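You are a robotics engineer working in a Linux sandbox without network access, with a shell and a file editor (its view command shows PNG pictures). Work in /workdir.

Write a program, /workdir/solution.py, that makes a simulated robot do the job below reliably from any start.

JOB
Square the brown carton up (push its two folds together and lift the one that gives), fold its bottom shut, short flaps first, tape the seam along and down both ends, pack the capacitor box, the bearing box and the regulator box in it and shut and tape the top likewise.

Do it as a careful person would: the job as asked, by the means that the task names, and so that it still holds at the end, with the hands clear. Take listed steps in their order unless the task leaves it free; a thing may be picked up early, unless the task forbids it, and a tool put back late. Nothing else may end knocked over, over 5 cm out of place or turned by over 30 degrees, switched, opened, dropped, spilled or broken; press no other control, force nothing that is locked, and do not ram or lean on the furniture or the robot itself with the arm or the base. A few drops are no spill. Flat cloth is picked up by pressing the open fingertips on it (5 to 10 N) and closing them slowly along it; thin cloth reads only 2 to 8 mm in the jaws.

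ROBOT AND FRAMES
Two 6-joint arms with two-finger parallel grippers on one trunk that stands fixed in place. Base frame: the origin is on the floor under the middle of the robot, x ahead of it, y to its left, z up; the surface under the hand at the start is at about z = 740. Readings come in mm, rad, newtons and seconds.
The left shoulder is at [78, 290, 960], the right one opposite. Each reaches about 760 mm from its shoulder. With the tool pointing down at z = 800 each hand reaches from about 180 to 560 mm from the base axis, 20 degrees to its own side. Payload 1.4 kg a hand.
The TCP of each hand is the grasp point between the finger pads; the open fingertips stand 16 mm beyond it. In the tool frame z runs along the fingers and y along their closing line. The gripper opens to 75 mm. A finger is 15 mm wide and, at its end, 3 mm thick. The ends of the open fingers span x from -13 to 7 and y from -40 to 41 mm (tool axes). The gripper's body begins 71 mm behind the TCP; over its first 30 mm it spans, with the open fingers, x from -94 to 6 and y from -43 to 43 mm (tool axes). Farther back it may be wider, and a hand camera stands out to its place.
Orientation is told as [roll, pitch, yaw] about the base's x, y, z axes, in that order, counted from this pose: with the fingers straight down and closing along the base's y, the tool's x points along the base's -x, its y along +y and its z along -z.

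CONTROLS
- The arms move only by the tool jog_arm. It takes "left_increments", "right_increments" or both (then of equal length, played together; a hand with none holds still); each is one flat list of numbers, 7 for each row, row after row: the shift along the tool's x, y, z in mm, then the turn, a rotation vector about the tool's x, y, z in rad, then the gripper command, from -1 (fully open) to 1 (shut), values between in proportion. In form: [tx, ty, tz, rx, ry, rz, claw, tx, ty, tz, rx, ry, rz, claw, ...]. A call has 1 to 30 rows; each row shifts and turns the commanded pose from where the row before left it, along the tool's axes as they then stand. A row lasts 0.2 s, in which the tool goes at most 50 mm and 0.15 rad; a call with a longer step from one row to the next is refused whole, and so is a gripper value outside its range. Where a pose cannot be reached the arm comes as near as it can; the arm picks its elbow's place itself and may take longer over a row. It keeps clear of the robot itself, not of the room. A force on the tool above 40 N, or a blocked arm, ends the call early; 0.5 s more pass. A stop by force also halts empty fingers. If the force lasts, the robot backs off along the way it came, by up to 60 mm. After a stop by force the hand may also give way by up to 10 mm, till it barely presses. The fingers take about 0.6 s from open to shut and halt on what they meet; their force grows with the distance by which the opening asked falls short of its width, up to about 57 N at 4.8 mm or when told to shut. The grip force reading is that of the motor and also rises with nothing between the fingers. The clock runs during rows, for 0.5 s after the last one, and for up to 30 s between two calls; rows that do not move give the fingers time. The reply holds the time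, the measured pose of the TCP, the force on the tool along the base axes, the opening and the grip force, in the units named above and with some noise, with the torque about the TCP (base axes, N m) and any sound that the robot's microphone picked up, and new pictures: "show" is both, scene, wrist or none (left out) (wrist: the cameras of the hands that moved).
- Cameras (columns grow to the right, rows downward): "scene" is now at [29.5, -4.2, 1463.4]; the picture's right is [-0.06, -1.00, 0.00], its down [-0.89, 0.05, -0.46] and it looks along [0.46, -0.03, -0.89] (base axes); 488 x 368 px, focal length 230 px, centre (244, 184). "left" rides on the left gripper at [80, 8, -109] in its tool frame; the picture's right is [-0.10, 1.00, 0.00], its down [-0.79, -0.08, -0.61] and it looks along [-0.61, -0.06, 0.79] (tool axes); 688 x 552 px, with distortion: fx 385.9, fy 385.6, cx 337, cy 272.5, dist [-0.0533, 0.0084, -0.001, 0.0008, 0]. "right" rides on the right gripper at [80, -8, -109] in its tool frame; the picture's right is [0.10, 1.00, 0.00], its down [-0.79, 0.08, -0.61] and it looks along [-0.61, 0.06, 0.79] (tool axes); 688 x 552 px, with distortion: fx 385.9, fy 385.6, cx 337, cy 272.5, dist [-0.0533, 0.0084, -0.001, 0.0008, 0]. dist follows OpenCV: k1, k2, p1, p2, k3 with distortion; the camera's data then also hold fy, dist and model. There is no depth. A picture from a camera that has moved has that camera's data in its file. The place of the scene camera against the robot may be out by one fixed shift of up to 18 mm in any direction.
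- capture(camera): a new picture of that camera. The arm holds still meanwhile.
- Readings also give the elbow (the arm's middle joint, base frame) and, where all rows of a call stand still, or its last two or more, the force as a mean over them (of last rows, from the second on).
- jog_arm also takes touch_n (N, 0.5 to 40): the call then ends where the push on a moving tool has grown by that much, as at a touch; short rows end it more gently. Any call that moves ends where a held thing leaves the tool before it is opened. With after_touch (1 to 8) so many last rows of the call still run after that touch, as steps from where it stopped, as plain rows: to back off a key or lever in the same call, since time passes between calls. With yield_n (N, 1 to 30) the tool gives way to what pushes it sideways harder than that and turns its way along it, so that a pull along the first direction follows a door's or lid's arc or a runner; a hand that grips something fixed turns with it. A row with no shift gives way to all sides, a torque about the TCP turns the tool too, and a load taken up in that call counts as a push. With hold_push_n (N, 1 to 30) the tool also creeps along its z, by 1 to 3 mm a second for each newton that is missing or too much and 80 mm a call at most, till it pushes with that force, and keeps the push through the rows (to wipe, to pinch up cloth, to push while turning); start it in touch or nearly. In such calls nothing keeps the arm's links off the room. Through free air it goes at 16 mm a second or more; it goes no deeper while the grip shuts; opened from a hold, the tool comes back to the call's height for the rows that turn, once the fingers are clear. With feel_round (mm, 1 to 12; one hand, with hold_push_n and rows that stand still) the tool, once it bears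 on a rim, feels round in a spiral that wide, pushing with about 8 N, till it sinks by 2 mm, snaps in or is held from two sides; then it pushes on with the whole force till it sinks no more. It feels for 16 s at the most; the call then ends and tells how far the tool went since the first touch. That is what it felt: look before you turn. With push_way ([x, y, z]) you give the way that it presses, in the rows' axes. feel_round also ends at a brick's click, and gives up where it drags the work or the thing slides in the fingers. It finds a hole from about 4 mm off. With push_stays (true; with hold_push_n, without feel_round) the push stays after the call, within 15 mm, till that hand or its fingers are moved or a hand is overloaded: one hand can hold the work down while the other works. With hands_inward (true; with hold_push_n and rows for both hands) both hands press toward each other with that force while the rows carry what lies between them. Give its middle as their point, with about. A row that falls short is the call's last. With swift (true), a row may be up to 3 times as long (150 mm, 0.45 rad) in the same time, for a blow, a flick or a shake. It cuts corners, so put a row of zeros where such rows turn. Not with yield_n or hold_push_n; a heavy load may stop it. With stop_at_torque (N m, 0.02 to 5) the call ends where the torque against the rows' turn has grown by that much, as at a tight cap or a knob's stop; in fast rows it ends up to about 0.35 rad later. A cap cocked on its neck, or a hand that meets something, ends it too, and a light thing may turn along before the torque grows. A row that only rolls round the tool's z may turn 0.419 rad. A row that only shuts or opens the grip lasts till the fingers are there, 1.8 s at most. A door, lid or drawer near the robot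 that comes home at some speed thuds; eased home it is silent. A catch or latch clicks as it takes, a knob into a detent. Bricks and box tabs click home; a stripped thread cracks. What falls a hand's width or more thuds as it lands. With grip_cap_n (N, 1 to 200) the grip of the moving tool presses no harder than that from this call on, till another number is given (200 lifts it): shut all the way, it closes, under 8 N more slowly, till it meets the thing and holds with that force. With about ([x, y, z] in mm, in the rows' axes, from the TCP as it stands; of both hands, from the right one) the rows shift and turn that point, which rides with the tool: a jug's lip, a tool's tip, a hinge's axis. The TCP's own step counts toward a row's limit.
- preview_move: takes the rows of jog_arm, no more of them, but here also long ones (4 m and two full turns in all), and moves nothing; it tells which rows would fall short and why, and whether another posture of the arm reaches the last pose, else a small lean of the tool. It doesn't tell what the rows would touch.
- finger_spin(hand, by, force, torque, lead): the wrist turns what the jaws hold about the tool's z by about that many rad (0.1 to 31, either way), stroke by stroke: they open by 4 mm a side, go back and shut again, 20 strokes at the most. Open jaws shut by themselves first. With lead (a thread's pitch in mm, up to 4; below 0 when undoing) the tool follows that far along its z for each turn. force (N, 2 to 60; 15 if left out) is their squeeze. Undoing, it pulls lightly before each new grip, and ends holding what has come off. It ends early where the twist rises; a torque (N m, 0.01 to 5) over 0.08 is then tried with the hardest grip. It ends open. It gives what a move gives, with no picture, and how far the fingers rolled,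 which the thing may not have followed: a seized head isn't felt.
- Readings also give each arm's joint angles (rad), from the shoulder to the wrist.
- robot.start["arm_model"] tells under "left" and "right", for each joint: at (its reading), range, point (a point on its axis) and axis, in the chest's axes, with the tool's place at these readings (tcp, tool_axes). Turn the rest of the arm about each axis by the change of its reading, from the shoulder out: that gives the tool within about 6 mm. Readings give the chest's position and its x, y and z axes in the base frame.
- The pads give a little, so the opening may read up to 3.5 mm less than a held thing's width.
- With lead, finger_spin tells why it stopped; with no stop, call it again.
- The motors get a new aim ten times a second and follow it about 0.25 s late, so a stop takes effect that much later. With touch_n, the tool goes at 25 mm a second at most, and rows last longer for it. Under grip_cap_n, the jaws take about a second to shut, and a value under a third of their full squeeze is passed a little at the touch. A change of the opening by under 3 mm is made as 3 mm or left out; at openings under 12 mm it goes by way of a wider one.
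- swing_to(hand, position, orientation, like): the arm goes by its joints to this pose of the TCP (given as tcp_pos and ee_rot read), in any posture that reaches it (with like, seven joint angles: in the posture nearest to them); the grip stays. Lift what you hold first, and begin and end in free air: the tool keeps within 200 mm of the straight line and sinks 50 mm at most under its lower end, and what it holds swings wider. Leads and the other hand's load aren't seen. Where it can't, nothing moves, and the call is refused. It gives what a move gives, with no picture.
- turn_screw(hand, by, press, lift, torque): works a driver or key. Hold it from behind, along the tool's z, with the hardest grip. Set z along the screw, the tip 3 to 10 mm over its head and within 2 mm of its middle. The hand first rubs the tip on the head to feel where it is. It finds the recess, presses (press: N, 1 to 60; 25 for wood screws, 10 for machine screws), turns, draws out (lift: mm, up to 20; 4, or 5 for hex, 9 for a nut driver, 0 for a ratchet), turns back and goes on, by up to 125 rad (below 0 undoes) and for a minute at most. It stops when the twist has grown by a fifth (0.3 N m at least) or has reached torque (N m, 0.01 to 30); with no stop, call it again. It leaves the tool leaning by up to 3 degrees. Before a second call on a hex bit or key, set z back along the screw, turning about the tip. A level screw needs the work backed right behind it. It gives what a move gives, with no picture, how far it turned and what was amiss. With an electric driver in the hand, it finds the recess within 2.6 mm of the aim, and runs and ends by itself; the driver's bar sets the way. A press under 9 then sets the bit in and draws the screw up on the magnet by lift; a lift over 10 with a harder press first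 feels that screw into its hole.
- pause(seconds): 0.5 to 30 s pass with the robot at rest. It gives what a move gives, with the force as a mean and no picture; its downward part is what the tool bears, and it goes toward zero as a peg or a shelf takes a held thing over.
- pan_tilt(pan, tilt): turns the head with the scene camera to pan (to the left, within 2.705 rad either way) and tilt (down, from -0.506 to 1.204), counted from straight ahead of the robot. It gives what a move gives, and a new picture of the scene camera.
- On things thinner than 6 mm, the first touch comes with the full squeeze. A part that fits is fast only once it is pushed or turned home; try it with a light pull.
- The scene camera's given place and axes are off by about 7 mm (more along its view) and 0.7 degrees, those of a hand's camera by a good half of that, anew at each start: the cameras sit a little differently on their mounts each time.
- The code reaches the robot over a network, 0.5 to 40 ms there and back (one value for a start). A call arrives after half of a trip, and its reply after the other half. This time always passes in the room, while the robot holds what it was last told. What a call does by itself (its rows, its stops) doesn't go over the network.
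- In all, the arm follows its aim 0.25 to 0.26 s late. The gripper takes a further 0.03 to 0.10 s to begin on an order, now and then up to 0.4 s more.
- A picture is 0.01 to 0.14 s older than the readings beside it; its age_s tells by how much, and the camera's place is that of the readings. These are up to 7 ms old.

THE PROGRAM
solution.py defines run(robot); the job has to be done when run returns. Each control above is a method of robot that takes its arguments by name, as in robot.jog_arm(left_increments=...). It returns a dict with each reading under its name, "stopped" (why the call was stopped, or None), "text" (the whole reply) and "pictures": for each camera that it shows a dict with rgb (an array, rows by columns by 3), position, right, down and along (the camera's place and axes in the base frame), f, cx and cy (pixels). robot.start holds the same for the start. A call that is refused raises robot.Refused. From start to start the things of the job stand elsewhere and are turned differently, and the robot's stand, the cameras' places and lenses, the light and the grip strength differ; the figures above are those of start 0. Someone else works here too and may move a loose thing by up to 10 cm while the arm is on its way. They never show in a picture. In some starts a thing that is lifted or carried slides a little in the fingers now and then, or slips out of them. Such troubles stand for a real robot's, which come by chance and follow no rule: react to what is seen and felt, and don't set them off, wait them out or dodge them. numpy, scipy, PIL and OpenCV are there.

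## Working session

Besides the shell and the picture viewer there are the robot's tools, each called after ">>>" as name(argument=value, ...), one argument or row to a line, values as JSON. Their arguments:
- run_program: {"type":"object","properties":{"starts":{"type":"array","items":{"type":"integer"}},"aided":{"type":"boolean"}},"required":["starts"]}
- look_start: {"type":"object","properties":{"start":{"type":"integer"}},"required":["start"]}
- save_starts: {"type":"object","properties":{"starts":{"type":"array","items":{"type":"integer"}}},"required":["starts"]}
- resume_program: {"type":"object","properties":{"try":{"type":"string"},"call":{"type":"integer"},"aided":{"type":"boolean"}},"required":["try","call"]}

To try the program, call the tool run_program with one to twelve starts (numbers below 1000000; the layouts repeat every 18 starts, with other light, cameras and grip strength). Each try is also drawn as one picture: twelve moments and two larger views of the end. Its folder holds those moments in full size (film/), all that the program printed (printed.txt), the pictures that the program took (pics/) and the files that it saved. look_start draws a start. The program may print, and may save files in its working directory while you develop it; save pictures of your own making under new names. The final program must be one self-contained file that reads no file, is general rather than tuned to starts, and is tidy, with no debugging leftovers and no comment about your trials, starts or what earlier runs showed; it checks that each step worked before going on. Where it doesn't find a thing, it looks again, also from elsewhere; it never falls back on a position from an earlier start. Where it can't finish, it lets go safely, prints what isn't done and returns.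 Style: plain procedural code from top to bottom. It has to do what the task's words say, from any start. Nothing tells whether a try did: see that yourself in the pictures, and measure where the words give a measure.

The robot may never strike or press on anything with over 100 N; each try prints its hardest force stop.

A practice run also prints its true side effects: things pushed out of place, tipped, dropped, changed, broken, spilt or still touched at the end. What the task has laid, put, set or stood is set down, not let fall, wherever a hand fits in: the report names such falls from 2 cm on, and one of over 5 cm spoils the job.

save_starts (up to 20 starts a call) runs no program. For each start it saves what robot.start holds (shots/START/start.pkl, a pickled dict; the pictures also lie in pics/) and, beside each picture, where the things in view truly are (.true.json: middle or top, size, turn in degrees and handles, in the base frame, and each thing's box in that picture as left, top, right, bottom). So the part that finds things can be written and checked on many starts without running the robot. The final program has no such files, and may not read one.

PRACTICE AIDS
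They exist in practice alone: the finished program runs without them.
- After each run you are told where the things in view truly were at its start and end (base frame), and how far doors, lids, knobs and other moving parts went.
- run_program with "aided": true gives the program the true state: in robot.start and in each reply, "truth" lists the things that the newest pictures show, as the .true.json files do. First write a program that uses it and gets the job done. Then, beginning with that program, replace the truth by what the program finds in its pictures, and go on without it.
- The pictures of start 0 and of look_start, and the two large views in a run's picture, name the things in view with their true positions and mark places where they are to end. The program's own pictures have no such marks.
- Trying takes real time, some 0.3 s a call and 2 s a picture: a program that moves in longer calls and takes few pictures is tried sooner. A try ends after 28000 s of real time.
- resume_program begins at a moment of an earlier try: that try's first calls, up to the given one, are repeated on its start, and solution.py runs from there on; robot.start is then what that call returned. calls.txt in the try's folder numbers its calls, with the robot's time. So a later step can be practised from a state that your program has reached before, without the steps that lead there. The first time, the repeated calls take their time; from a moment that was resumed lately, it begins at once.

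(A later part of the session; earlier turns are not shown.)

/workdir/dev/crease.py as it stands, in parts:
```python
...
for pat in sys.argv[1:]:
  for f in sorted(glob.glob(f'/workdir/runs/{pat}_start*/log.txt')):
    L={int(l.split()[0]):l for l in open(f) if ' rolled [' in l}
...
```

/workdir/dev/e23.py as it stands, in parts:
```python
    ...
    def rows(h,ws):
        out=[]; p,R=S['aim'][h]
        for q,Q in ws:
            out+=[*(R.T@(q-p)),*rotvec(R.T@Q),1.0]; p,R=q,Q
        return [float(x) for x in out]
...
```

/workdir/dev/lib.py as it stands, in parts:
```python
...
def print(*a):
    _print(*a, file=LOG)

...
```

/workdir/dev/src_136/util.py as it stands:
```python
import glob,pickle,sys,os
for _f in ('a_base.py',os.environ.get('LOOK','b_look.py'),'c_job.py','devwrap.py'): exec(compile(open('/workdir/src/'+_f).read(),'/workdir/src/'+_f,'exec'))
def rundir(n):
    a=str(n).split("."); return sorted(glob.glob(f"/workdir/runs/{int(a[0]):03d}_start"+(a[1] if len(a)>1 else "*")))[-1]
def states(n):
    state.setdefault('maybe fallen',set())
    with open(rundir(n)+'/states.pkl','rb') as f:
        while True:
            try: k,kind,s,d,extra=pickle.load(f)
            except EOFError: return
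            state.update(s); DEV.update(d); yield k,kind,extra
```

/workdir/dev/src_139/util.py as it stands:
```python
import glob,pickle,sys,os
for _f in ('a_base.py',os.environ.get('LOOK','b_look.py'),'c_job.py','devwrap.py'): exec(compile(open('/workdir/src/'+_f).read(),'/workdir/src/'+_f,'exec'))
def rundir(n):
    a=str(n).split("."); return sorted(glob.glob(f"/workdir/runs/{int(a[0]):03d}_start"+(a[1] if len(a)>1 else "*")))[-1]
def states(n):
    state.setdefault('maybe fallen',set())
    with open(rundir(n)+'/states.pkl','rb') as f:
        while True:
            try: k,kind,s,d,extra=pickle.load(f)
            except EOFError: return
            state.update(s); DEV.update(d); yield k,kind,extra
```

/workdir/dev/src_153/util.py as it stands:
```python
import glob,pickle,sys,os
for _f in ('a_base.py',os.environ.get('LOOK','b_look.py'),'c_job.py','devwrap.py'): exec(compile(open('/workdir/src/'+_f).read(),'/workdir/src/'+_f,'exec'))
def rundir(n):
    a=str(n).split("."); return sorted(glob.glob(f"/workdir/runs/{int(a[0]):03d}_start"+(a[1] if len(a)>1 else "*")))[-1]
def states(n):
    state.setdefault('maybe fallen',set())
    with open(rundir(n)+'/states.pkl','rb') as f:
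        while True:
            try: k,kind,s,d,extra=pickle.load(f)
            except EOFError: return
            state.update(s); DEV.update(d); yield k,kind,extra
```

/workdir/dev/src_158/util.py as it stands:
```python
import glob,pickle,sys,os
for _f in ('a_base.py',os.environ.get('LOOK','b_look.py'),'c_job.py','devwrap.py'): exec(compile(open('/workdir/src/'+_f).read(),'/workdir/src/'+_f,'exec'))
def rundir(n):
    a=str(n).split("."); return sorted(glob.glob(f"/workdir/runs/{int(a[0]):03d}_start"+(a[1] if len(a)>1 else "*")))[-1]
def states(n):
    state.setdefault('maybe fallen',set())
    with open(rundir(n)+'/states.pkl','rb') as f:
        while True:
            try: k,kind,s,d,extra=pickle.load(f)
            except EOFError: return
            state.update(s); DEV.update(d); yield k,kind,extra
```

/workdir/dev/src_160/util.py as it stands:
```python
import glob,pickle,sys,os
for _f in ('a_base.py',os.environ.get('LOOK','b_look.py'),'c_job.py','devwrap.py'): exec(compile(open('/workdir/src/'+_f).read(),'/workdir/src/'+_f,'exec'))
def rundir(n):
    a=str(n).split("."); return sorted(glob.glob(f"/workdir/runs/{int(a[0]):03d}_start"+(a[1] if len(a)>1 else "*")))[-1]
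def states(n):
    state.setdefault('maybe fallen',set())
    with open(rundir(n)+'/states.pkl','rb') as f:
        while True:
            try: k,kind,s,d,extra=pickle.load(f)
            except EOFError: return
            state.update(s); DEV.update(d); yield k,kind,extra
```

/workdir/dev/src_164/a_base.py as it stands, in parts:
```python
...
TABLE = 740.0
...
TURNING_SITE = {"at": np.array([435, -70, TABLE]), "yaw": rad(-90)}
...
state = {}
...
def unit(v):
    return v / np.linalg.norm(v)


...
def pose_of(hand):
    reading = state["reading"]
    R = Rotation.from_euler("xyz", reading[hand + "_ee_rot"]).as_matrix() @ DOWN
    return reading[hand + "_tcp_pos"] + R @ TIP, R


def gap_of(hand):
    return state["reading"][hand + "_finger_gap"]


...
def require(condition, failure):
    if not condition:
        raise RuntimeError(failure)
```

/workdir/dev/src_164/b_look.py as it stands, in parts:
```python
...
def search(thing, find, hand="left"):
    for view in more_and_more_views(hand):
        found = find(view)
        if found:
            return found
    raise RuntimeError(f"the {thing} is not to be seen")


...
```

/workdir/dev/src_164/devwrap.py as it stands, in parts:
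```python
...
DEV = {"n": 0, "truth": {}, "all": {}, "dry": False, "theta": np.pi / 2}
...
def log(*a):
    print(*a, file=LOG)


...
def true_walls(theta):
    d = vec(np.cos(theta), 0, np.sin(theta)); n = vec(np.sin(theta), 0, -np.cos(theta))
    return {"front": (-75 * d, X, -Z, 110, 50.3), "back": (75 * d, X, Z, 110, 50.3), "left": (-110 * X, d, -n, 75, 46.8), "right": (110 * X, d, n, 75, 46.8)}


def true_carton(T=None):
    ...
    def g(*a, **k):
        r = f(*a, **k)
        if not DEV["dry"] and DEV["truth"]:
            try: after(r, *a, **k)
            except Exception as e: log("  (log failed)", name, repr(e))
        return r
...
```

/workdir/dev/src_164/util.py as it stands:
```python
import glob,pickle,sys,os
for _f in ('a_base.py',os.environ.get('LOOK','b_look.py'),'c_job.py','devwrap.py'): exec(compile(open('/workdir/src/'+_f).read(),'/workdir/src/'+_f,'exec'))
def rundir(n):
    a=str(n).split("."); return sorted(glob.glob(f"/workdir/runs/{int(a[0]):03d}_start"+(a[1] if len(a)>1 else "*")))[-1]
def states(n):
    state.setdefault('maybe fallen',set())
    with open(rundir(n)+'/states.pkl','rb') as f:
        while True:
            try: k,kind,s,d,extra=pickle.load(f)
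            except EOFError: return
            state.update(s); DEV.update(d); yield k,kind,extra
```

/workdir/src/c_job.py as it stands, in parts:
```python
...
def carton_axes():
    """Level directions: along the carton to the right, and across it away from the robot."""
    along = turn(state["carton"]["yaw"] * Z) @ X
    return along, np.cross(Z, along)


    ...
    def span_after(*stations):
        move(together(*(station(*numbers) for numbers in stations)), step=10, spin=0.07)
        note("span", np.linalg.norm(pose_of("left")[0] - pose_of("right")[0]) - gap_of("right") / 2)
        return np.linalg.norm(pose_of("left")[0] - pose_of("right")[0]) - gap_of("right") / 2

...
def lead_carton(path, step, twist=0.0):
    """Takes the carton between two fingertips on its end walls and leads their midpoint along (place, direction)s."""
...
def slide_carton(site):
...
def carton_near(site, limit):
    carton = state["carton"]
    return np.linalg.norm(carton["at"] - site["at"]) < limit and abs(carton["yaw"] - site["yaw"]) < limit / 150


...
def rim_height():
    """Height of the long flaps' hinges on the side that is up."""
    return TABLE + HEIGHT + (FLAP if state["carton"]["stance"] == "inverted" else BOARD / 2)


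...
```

```bash
cd /workdir; sed -n 1,24p runs/174_start304/log.txt | cut -c1-260; tail -2 runs/174_start304/log.txt | cut -c1-300; grep -n -A44 "^def tip_carton" src/c_job.py | cut -d- -f2-; cd src; ./tr 174.304 58-80 r | cut -c1-150
```

```text
  0 == find the things t=0 real=0 | w=2  [ 378. -142.  746.] yaw -87
  14 == clear the work place t=15 real=13 | w=2  [ 378. -142.  747.] yaw -87
  20 again [4. 1. 0.] | w=2  [ 378. -142.  746.] yaw -87
  21 held capacitor box [-4.  4.  0.]
  30 again [ 3. -1.  0.] | w=2  [ 378. -142.  746.] yaw -87
  31 held bearing box [1. 0. 0.]
  40 again [ 4. -1.  0.] | w=2  [ 378. -142.  746.] yaw -87
  41 held regulator box [1. 7. 0.]
  47 == square the carton up t=58 real=47 | w=2  [ 378. -142.  747.] yaw -87
  v carton 64 [  9. -13.  -1.  -4.]
  64 == stand the carton bottom up t=93 real=79 | w=75 bf=2 [ 330. -352.  853.] yaw -113 tilt [ 0. 20. 70.]
  v carton 65 [ 10. -13.  -2.  -4.]
  ## 66 ["right hand out of reach, approached as far as the arm can: row 20 (row 20: the arm would meet the robot's body; short by 29.0 mm and 0.0 rad)"]
  66 !! a move fell short 0.0 74.5 | w=75 bf=2 [ 330. -352.  853.] yaw -113 tilt [ 0. 20. 70.]
  v carton 78 [ 10. -13.  -2.  -4.]
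  ## 79 ["right hand out of reach, approached as far as the arm can: row 20 (row 20: the arm would meet the robot's body; short by 27.0 mm and 0.0 rad)"]
  79 !! a move fell short 74.9 74.5 | w=75 bf=2 [ 330. -352.  853.] yaw -113 tilt [ 0. 20. 70.]
  v carton 91 [ 10. -13.  -2.  -4.]
  ## 92 ["right hand out of reach, approached as far as the arm can: row 20 (row 20: the arm would meet the robot's body; short by 26.0 mm and 0.0 rad)"]
  92 !! a move fell short 74.9 74.5 | w=74 bf=2 [ 330. -353.  853.] yaw -113 tilt [ 1. 20. 70.]
  v carton 104 [ 10. -13.  -2.  -4.]
  ## 105 ["right hand out of reach, approached as far as the arm can: row 20 (row 20: the arm would meet the robot's body; short by 26.0 mm and 0.0 rad)"]
  105 !! a move fell short 74.9 74.5 | w=74 bf=2 [ 330. -353.  853.] yaw -114 tilt [ 1. 20. 70.]
  v carton 117 [ 10. -13.  -2.  -4.]
require:330 < move:261 < tip_carton:1008 < stand_up:1038 < attempt:1833 RuntimeError('a move fell short')
  144 failed | w=74 bf=2 [ 330. -353.  853.] yaw -114 tilt [ 1. 20. 70.]
228:def tip_carton(stance, goal, yaw):
    """Pinches the upper near flap of the lying carton and stands the carton on its far side."""
    carton, (along, across) = state["carton"], carton_axes()
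    wall = WIDTH * blend(along, Z, np.degrees(carton["skew"]))
    start = carton["at"] + wall + 5 * Z - 89 * across
    R = axes(blend(across, -Z, 8), along)
    move({"right": route("right", (start - 30 * across + 130 * Z, R))
          + [(start - 52 * across + height * Z, R) for height in (60, 10)]}, opening=75)
    confirm_carton()
    move({"right": [(start, R)]}, step=20)
    take_hold("right", "flap", BOARD)
    edge = carton["at"] + (HEIGHT / 2 + (FLAP if stance == "inverted" else BOARD / 2)) * across
    foot = goal - turn(-np.pi / 2 * along) @ wall / 2 - BOARD * across

    def tipped(angle, lag=0):
        way = min(angle / 70, 1)
        pivot = edge + way * (foot - edge) + (12 * np.sin(np.pi * way) + 6 * np.sin(2 * rad(angle))) * Z
        swing = turn(way * (yaw - carton["yaw"]) * Z)
        tip = pivot + turn(-rad(angle) * along) @ (start - edge)
        return goal + swing @ (tip - goal), swing @ turn(-rad(angle - lag) * along) @ R

    move({"right": [tipped(angle) for angle in (14, 28, 42, 56, 70)]}, step=25, spin=0.1)
    carton.update(stance=stance, at=goal, yaw=yaw)
    move({"right": [tipped(80, 4), tipped(90, 14)]}, step=12)
    note("tipped")
    grip("right", 60)
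    move({"right": [shifted(tipped(90, 35), 80 * Z)]})
    step_aside("right")


def stand_up(stance, goal, yaw):
    carton = state["carton"]
    if carton["stance"] == "lying":
        look_at_carton()
        if carton["floor"] and not carton_near(TURNING_SITE, 35):
            slide_carton(TURNING_SITE)
        tip_carton(stance, goal, yaw)
    look_at_carton()
    if np.linalg.norm(carton["at"] - goal) > 55:
        carton["stance"] = "lying"
    require(carton["stance"] == stance, "the carton does not stand")


def lead_carton(path, step, twist=0.0):
    """Takes the carton between two fingertips on its end walls and leads their midpoint along (place, direction)s."""
  58 r [ 459. -315.  787.] rel [260.   5.  47.] F [ 2. -8. -0.] g 12.2 | w=2  [ 422. -132.  767.] yaw -80 tilt [ 6. -0. 84.]
  59 r [ 454. -299.  807.] rel [242.   5.  67.] F [  7. -22.   5.] g 11.5 | w=26  [ 420. -127.  777.] yaw -80
  60 r [ 457. -298.  816.] rel [243.   5.  76.] F [-0. -9.  2.] g 12.2 | w=30  [ 421. -124.  781.] yaw -80
  61 r [451. -78. 853.] rel [ 15.  54. 113.] F [-2. -4.  1.] g 12.6 | w=135 bf=2 tb=-2 tl=6 [389. -18. 807.] yaw -85 tilt [-3.  2. 86.]
  62 r [ 460. -282.  915.] rel [129.  59. 175.] F [-2.  0. -2.] g 12.9 | w=78  [ 392. -163.  833.] yaw -86 tilt [ 8. -0. 82.]
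  63 r [ 219. -524. 1001.] rel [220. -59. 261.] F [ 2. -3.  2.] g 12.9 | w=75 bf=2 [ 330. -352.  853.] yaw -113 tilt [ 0. 20. 70.]
  66 r [ 239. -350. 1011.] rel [  54. -109.  271.] F [-0.  0. -1.] g 74.5 | w=75 bf=2 [ 330. -352.  853.] yaw -113 tilt [ 0. 20. 70.]
  67 r [ 249. -351. 1035.] rel [ 50. -99. 295.] F [ 1.  1. -2.] g 74.5 | w=75 bf=2 [ 330. -352.  853.] yaw -113 tilt [ 0. 20. 70.]
  68 r [ 249. -352. 1036.] rel [ 51. -99. 296.] F [ 1.  0. -1.] g 74.5 | w=75 bf=2 [ 330. -352.  853.] yaw -113 tilt [ 0. 20. 70.]
  69 r [ 229. -323. 1089.] rel [  32. -129.  349.] F [ 0. -1. -3.] g 74.5 | w=75 bf=2 [ 330. -353.  853.] yaw -113 tilt [ 0. 20. 70.]
  70 r [ 230. -323. 1089.] rel [  32. -128.  349.] F [-1.  0. -1.] g 74.5 | w=75 bf=2 [ 330. -353.  853.] yaw -113 tilt [ 0. 20. 70.]
  71 r [ 223. -526. 1028.] rel [221. -55. 288.] F [0. 1. 0.] g 74.5 | w=75 bf=2 [ 330. -353.  853.] yaw -113 tilt [ 0. 20. 70.]
  73 r [ 218. -526.  999.] rel [223. -59. 259.] F [ 2. -2.  0.] g 74.5 | w=75 bf=2 [ 330. -353.  853.] yaw -113 tilt [ 0. 20. 70.]
  74 r [ 218. -526.  999.] rel [223. -59. 259.] F [ 3. -1.  1.] g 74.5 | w=75 bf=2 [ 330. -352.  853.] yaw -113 tilt [ 0. 20. 70.]
  75 r [ 218. -526.  999.] rel [223. -59. 259.] F [ 1. -1.  1.] g 74.5 | w=75 bf=2 [ 330. -352.  853.] yaw -113 tilt [ 0. 20. 70.]
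  76 r [ 218. -526.  999.] rel [223. -59. 259.] F [ 1. -0.  1.] g 74.5 | w=75 bf=2 [ 330. -352.  853.] yaw -113 tilt [ 0. 20. 70.]
  79 r [ 239. -351. 1008.] rel [  55. -109.  268.] F [ 1.  1. -0.] g 74.5 | w=75 bf=2 [ 330. -352.  853.] yaw -113 tilt [ 0. 20. 70.]
  80 r [ 246. -353. 1030.] rel [  54. -102.  290.] F [ 1.  1. -2.] g 74.5 | w=75 bf=2 [ 330. -352.  853.] yaw -113 tilt [ 0. 20. 70.]
```

View /workdir/runs/174_start304/film.png

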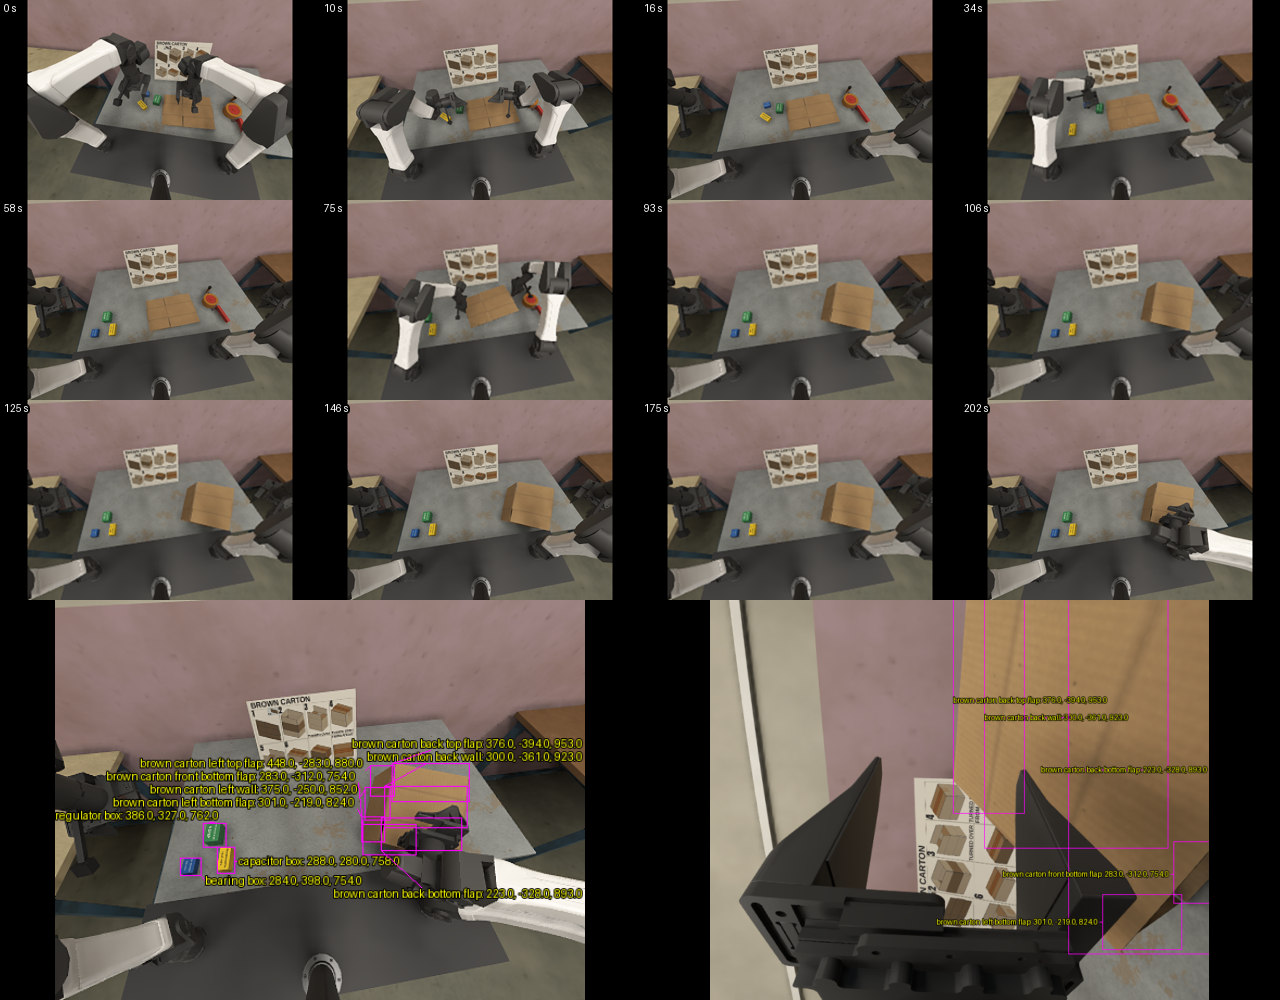

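```bash
cd /workdir && sed -n '/^def poker/,/^def tip_carton/p' src/c_job.py; cat > /tmp/sq.py <<'E'
exec(open('/workdir/src/util.py').read())
for name in ('174.304','174.303','174.298','170.146'):
    n=[int(l.split()[0]) for l in open(rundir(name)+'/log.txt') if '== stand the carton bottom' in l][0]
    for k,kind,extra in states(name):
        if n-5<=k<n and kind=='jog_arm':
            c,C,th=true_carton(); W=true_walls(th); hinge=c+C@(W['front'][0]+110*X); d=C@W['right'][1]; nn=C@W['right'][2]; p,R=pose_of('right')
            print(name,k,'w %.0f'%np.degrees(th),'tip along/out/across',np.round([(p-hinge)@d,(p-hinge)@nn,(p-hinge)@C[:,1]]),'z.n %.2f'%(R[:,2]@nn),'g',gap_of('right'),'c',c.round(),'tilt %.0f'%np.degrees(np.arcsin(C[2,0])),np.round(state['reading']['right_ft_force']))
        if k>n: break
E
python3 /tmp/sq.py; grep -h "== stand the carton bottom" runs/1[1-7]*/log.txt | sed 's/.*\[ *\([0-9]*\)\. *\(-\?[0-9]*\)\..*yaw \(-[0-9]*\).*/\2 \1 \3/' | sort -n | head -5
```

```text
def poker(hand, point, along, lean, force=0 * Z):
    """The aim for shut fingers that lean along the carton and push with their tip at the point."""
    pose = point, axes(blend(-Z, along, lean), np.cross(along, Z))
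    return loaded(hand, leaned_into_reach(hand, pose, force), force)


def at_folds(middle, along, spare, height, force=0.0, press=0.0):
    left, right = (middle + reach * along + height * Z for reach in (-LENGTH / 2 - spare, LENGTH / 2 + WIDTH + spare))
    return {"left": poker("left", left, along, 10, force * along - press * Z),
            "right": poker("right", right, along, 0, -force * along - press / 2 * Z)}


def together(*stations):
    return {hand: [station[hand] for station in stations] for hand in stations[0]}


def slide_flat():
    """Takes the flat carton between two fingertips at its folds and slides it in front of the robot."""
    middle, (along, _) = state["carton"]["at"], carton_axes()
    goal = vec(432, -50, TABLE)
    move({hand: route(hand, pose) for hand, pose in at_folds(middle, along, 16, 70).items()}, opening=0)
    move(together(at_folds(middle, along, 16, 22)))
    confirm_carton()
    move(together(at_folds(middle, along, 16, -2, 0, 4)), step=7)
    move(together(*(at_folds(middle + t * (goal - middle), unit(along * (1 - t) - Y * t), 0, -2, 7, 4)
                    for t in (0, 0, 0.2, 0.4, 0.6, 0.8, 1))), step=15)
    lag = goal[0] - (pose_of("left")[0] + pose_of("right")[0])[0] / 2
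    move(together(at_folds(goal + lag * X, -Y, 0, -2, 7, 4)), step=15)
    state["carton"].update(at=goal, yaw=-np.pi / 2)


def square_up():
    """Pushes the two folds together and lifts the right one over, past square, so that the creases keep."""
    look_at_carton()
    if state["carton"]["skew"] > rad(40):
        return
    slide_flat()
    along, stop, start = -Y, pose_of("left")[0], pose_of("right")[0]

    def station(force, angle, lean, other=-15, spare=0):
        fold = start + WIDTH * (blend(along, Z, angle) - along) + (spare + state["opening"]["right"] / 2) * along
        return {"left": poker("left", stop, along, lean, force * along - 5 * Z),
                "right": poker("right", fold, along, other, force * unit(stop - fold) - 4 * (angle < 2) * Z)}

    def span_after(*stations):
        move(together(*(station(*numbers) for numbers in stations)), step=10, spin=0.07)
        note("span", np.linalg.norm(pose_of("left")[0] - pose_of("right")[0]) - gap_of("right") / 2)
        return np.linalg.norm(pose_of("left")[0] - pose_of("right")[0]) - gap_of("right") / 2

    # Leaning, with its outer fingertip on the table, the right hand has the inner one at the very crease.
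    for opening in (13, 9, 16, 12, 6):
        move(together(station(0, 1, 10, -10, 3), station(0, 3, 10, -25, 14)), step=20)
        grip("right", opening)
        require(span_after((0, 1, 10, -25, 12), (6, 1, 10, -25)) > LENGTH + WIDTH - 25, "the folds were missed")
        flat = span_after((7, 22, 10, -25))
        span_after((24, 22, 10, -25))
        if span_after((8, 22, 12, -25), (8, 32, 18, -20)) < flat - 7:
            break
        span_after((6, 1, 10, -25))
    else:
        require(False, "the folds did not give")
    span_after((6, 38, 30), (4, 45, 40), (3, 60, 50), (2, 75, 62), *((3, angle, 62) for angle in (90, 105, 120, 132)))
    last = station(0, 68, 45, -10, 12)
    away = {"left": poker("left", stop - 40 * along + 70 * Z, along, 30),
            "right": poker("right", last["right"][0] + 50 * along + 40 * Z, along, 0)}
    move(together(station(0, 110, 62), station(0, 90, 62), station(0, 75, 55), last, away), step=20, spin=0.1)
    step_aside("left", "right")

    look_at_carton()
    require(state["carton"]["skew"] > rad(40), "the carton did not open")


def tip_carton(stance, goal, yaw):
174.304 59 w 26 tip along/out/across [147.   2.   5.] z.n 0.59 g 11.5 c [ 420. -127.  777.] tilt -0 [  7. -22.   5.]
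174.304 60 w 30 tip along/out/across [151.   5.   5.] z.n 0.63 g 12.2 c [ 421. -124.  781.] tilt 0 [-0. -9.  2.]
174.304 61 w 135 tip along/out/across [142.  -1.  58.] z.n -0.82 g 12.6 c [389. -18. 807.] tilt -3 [-2. -4.  1.]
174.304 62 w 78 tip along/out/across [143.  10.  58.] z.n 0.06 g 12.9 c [ 392. -163.  833.] tilt 8 [-2.  0. -2.]
174.304 63 w 75 tip along/out/across [243.  50.  18.] z.n 0.40 g 12.9 c [ 330. -352.  853.] tilt 0 [ 2. -3.  2.]
174.303 59 w 24 tip along/out/across [148.   3.  -8.] z.n 0.63 g 11.5 c [ 432. -101.  774.] tilt -0 [  1. -22.   6.]
174.303 60 w 29 tip along/out/across [154.   4.  -8.] z.n 0.65 g 12.2 c [435. -97. 780.] tilt -0 [  1. -10.   1.]
174.303 61 w 135 tip along/out/across [150.   5.  13.] z.n -0.85 g 13.0 c [425.  12. 805.] tilt -3 [-7. -6.  4.]
174.303 62 w 76 tip along/out/across [190.  66.   4.] z.n 0.25 g 13.0 c [429. -63. 817.] tilt 0 [ 2.  1. -1.]
174.303 63 w 76 tip along/out/across [ 335.  282. -239.] z.n 0.47 g 13.0 c [429. -63. 817.] tilt 0 [ 1. -2.  2.]
174.298 60 w 23 tip along/out/across [147.  -2.  -1.] z.n 0.64 g 11.3 c [ 424. -124.  773.] tilt -0 [  2. -23.   6.]
174.298 61 w 30 tip along/out/across [152.   1.  -1.] z.n 0.64 g 12.4 c [ 427. -119.  781.] tilt -0 [ 5. -9.  0.]
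174.298 62 w 135 tip along/out/across [145.   7.  29.] z.n -0.83 g 12.6 c [417. -11. 806.] tilt -3 [-6. -8.  2.]
174.298 63 w 76 tip along/out/across [193.  68.  17.] z.n 0.24 g 13.0 c [421. -78. 816.] tilt -0 [ 3.  1. -1.]
174.298 64 w 76 tip along/out/across [ 328.  273. -227.] z.n 0.47 g 13.0 c [421. -78. 817.] tilt 0 [ 2. -2.  2.]
170.146 81 w 27 tip along/out/across [145.   1.  17.] z.n 0.57 g 11.8 c [ 430. -138.  777.] tilt -0 [  1. -23.   7.]
170.146 82 w 31 tip along/out/across [149.   4.  18.] z.n 0.62 g 12.5 c [ 431. -136.  782.] tilt -0 [-0. -8.  1.]
170.146 83 w 135 tip along/out/across [143.   6.  25.] z.n -0.83 g 12.8 c [417. -26. 804.] tilt -3 [-3. -6.  3.]
170.146 84 w 75 tip along/out/across [194.  68.  26.] z.n 0.25 g 13.0 c [418. -95. 817.] tilt 0 [ 2.  1. -1.]
170.146 85 w 75 tip along/out/across [ 333.  267. -197.] z.n 0.47 g 13.0 c [417. -95. 817.] tilt 0 [ 1. -1. -0.]
-352 330 -113
-105 411 -90
-105 436 -90
-104 424 -93
-104 429 -92
```

```bash
cd /workdir && cat > dev/drift.py <<'E'
exec(open('/workdir/src/util.py').read())
D=[];N=[]
for pat in sys.argv[1:]:
  for f in sorted(glob.glob(f'/workdir/runs/{pat}_start*/log.txt')):
    T=open(f).read()
    if '== square the' not in T or '== stand the carton bottom' not in T: continue
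    n=int(re.search(r'(\d+) == stand the carton bottom',T)[1]); name=f.split('/')[3].replace('_start','.'); rows=[]
    try:
      for k,kind,extra in states(name):
        if k>n: break
        if kind=='jog_arm' and DEV['step'].startswith('square') and true_carton():
            c,C,th=true_carton(); r,l=pose_of('right')[0],pose_of('left')[0]
            rows.append((np.degrees(th),(r-c)@C[:,1],(l-c)@C[:,1],np.degrees(np.arctan2(C[1,0],C[0,0]))+90,np.degrees(np.arctan2(*(r-l)[1::-1]))+90,r[0],l[0],gap_of('right'),r[2]))
    except Exception as ex: print(name,repr(ex)); continue
    R=np.array(rows)
    if not len(R): continue
    i=R[:,0].argmax(); s=max(j for j in range(i) if R[j,7]<2 and R[j,8]<750 and R[j+1,7]<2)
    D.append([R[s,1],R[s,3],R[s,4],R[s,5],R[i-1,1],R[i-1,2],R[i-1,3],R[i-1,4],R[i-1,5],R[i-1,6],R[i,1],R[i,2],R[i,3],R[i,5],R[i,6],R[i,0]]);N.append(name)
D=np.array(D); names='s.tip s.yaw s.read s.rx g.tip g.left g.yaw g.read g.rx g.lx e.tip e.left e.yaw e.rx e.lx e.w'.split()
print(len(D))
for n,c in zip(names,D.T): print(n.ljust(7),np.percentile(c,[0,10,50,90,100]),'sd %.1f corr with e.tip %.2f'%(c.std(),np.corrcoef(c,D[:,10])[0,1]))
print([(N[i],round(D[i,10])) for i in np.argsort(-D[:,10])[:6]])
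if len(D)>20:
    A=np.c_[D[:,7],np.ones(len(D))]; w=np.linalg.lstsq(A,D[:,10],rcond=None)[0]; print('e.tip ~ g.read',w,(D[:,10]-A@w).std())
E
python3 dev/drift.py '1[0-7]?'
```

```text
85
s.tip   [-15.4  -4.7   2.9   9.9  19.6] sd 6.2 corr with e.tip 0.58
s.yaw   [-7.1 -6.   1.2  5.   9.6] sd 3.8 corr with e.tip 0.69
s.read  [-5.8 -4.7  1.6  5.7  9.8] sd 3.5 corr with e.tip 0.74
s.rx    [424.8 428.6 440.2 446.7 459.8] sd 7.4 corr with e.tip 0.73
g.tip   [-17.2  -9.3   4.4  14.6  21.8] sd 8.8 corr with e.tip 0.69
g.left  [-17.3 -11.6  -2.1   7.2  11.3] sd 6.8 corr with e.tip 0.47
g.yaw   [-6.2 -4.5  0.3  4.2  9.9] sd 3.3 corr with e.tip 0.65
g.read  [-5.7 -3.2  1.7  5.5 10.8] sd 3.3 corr with e.tip 0.79
g.rx    [423.2 430.2 440.1 449.6 460.6] sd 7.3 corr with e.tip 0.63
g.lx    [392.6 407.3 427.5 453.5 463.3] sd 17.2 corr with e.tip -0.67
e.tip   [-21.8  -8.3  11.6  34.6  57.6] sd 16.2 corr with e.tip 1.00
e.left  [-16.  -10.5  -2.1  18.1  36.8] sd 11.6 corr with e.tip 0.45
e.yaw   [-9.4 -4.5 -0.2  2.   5.8] sd 2.7 corr with e.tip 0.48
e.rx    [426.1 430.1 437.1 444.6 450.7] sd 5.6 corr with e.tip 0.57
e.lx    [396.2 406.  424.3 451.5 460.4] sd 17.4 corr with e.tip -0.58
e.w     [132.4 134.5 135.  135.  135. ] sd 0.5 corr with e.tip -0.11
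[('174.304', 58), ('124.142', 55), ('101.88', 55), ('135.142', 48), ('124.124', 42), ('107.92', 39)]
e.tip ~ g.read [3.9 6.8] 9.919842416276262
```

```bash
cd /workdir/src && ./sub c_job.py <<'E'
        require(False, "the folds did not give")
    span_after(
===>
        require(False, "the folds did not give")

    # The fold is led straight toward the other one, or the fingertip would slide off the wall and between the flaps.
    along = unit((pose_of("right")[0] - pose_of("left")[0]) * (1, 1, 0))
    span_after(
E
./sub c_job.py <<'E'
        if carton["floor"] and not carton_near(TURNING_SITE, 35):
            slide_carton(TURNING_SITE)
===>
        if state["tipped before"] and not carton_near(TURNING_SITE, 35):
            slide_carton(TURNING_SITE)
        state["tipped before"] = True
E
./sub c_job.py <<'E'
    at, yaw = state["carton"]["at"], state["carton"]["yaw"]
    lead_carton([(at + way * (site["at"] - at) + (rim_height() - TABLE - 35) * Z, yaw + way * (site["yaw"] - yaw))
                 for way in np.linspace(0, 1, 5)], 20)
===>
    at, yaw, skew, stance = (state["carton"][name] for name in ("at", "yaw", "skew", "stance"))
    up = (rim_height() - TABLE - 35) * (Z + (stance == "lying") * carton_axes()[0] / np.tan(skew))
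    lead_carton([(at + way * (site["at"] - at) + up, yaw + way * (site["yaw"] - yaw)) for way in np.linspace(0, 1, 5)], 20)
E
grep -n '"faulty runs": 0' *.py; grep -n '"floor"\]\|floor=' *.py | cut -c1-140; sed -n '/^def tape_shown/,/^def withdraw/p' c_job.py | head -12; sed -n '/^def square_up/,/^def tip_carton/p' c_job.py | sed -n 28,42p
```

```text
c_job.py:1077:    state.update({"packed": [], "maybe fallen": set(), "seam correction": 0, "push correction": 0, "faulty runs": 0})
b_look.py:191:    depth = (HEIGHT + (BOARD / 2 if carton["floor"] else FLAP)) * up
b_look.py:194:    shape = [("card", floor)] if carton["floor"] else []
c_job.py:361:    out, loose = SIDE[holder] * along, not carton["floor"] and carton["flaps"]["right"] < LOCKING_FOLD
c_job.py:928:    carton.update(stance="lying", floor=True, flaps=dict.fromkeys(SHUT, 0.0))
c_job.py:1079:    state["carton"] = dict(stance="lying", yaw=-np.pi / 2, skew=rad(2), floor=False, flaps=dict.fromkeys(SHUT, 0.0))
devwrap.py:114:def _box(r, view, name, floor=0):
def tape_shown():
    """The share of the seam and of the near end's upper part on which the head camera sees tape."""
    view, (along, across), top = look("scene"), carton_axes(), seam_top()
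    line = vec(*[top + place * along for place in range(-100, 101, 20)],
               *[top - (LENGTH / 2 + BOARD) * along - depth * Z for depth in (15, 30)])
    tape, card = (sample(view, view["hsv"][..., 1], line - offset * across) for offset in (0, 50))
    note("tape", (100 * (tape - card)).round())
    return np.mean(tape - card > 0.1)


def withdraw_gun():
        span_after((6, 1, 10, -25))
    else:
        require(False, "the folds did not give")

    # The fold is led straight toward the other one, or the fingertip would slide off the wall and between the flaps.
    along = unit((pose_of("right")[0] - pose_of("left")[0]) * (1, 1, 0))
    span_after((6, 38, 30), (4, 45, 40), (3, 60, 50), (2, 75, 62), *((3, angle, 62) for angle in (90, 105, 120, 132)))
    last = station(0, 68, 45, -10, 12)
    away = {"left": poker("left", stop - 40 * along + 70 * Z, along, 30),
            "right": poker("right", last["right"][0] + 50 * along + 40 * Z, along, 0)}
    move(together(station(0, 110, 62), station(0, 90, 62), station(0, 75, 55), last, away), step=20, spin=0.1)
    step_aside("left", "right")

    look_at_carton()
    require(state["carton"]["skew"] > rad(40), "the carton did not open")
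```

```bash
cd /workdir/src; ls; grep -n "tipped before\|def begin\|def slide_carton\|def square_up\|def stand_up" c_job.py
```

```text
a_base.py
b_look.py
c_job.py
d_run.py
devwrap.py
dry.py
fl
ft.py
mk
mkfinal
rel
rl
sub
tr
util.py
vt.py
187:def square_up():
261:def stand_up(stance, goal, yaw):
265:        if state["tipped before"] and not carton_near(TURNING_SITE, 35):
267:        state["tipped before"] = True
294:def slide_carton(site):
1072:def begin(robot):
```

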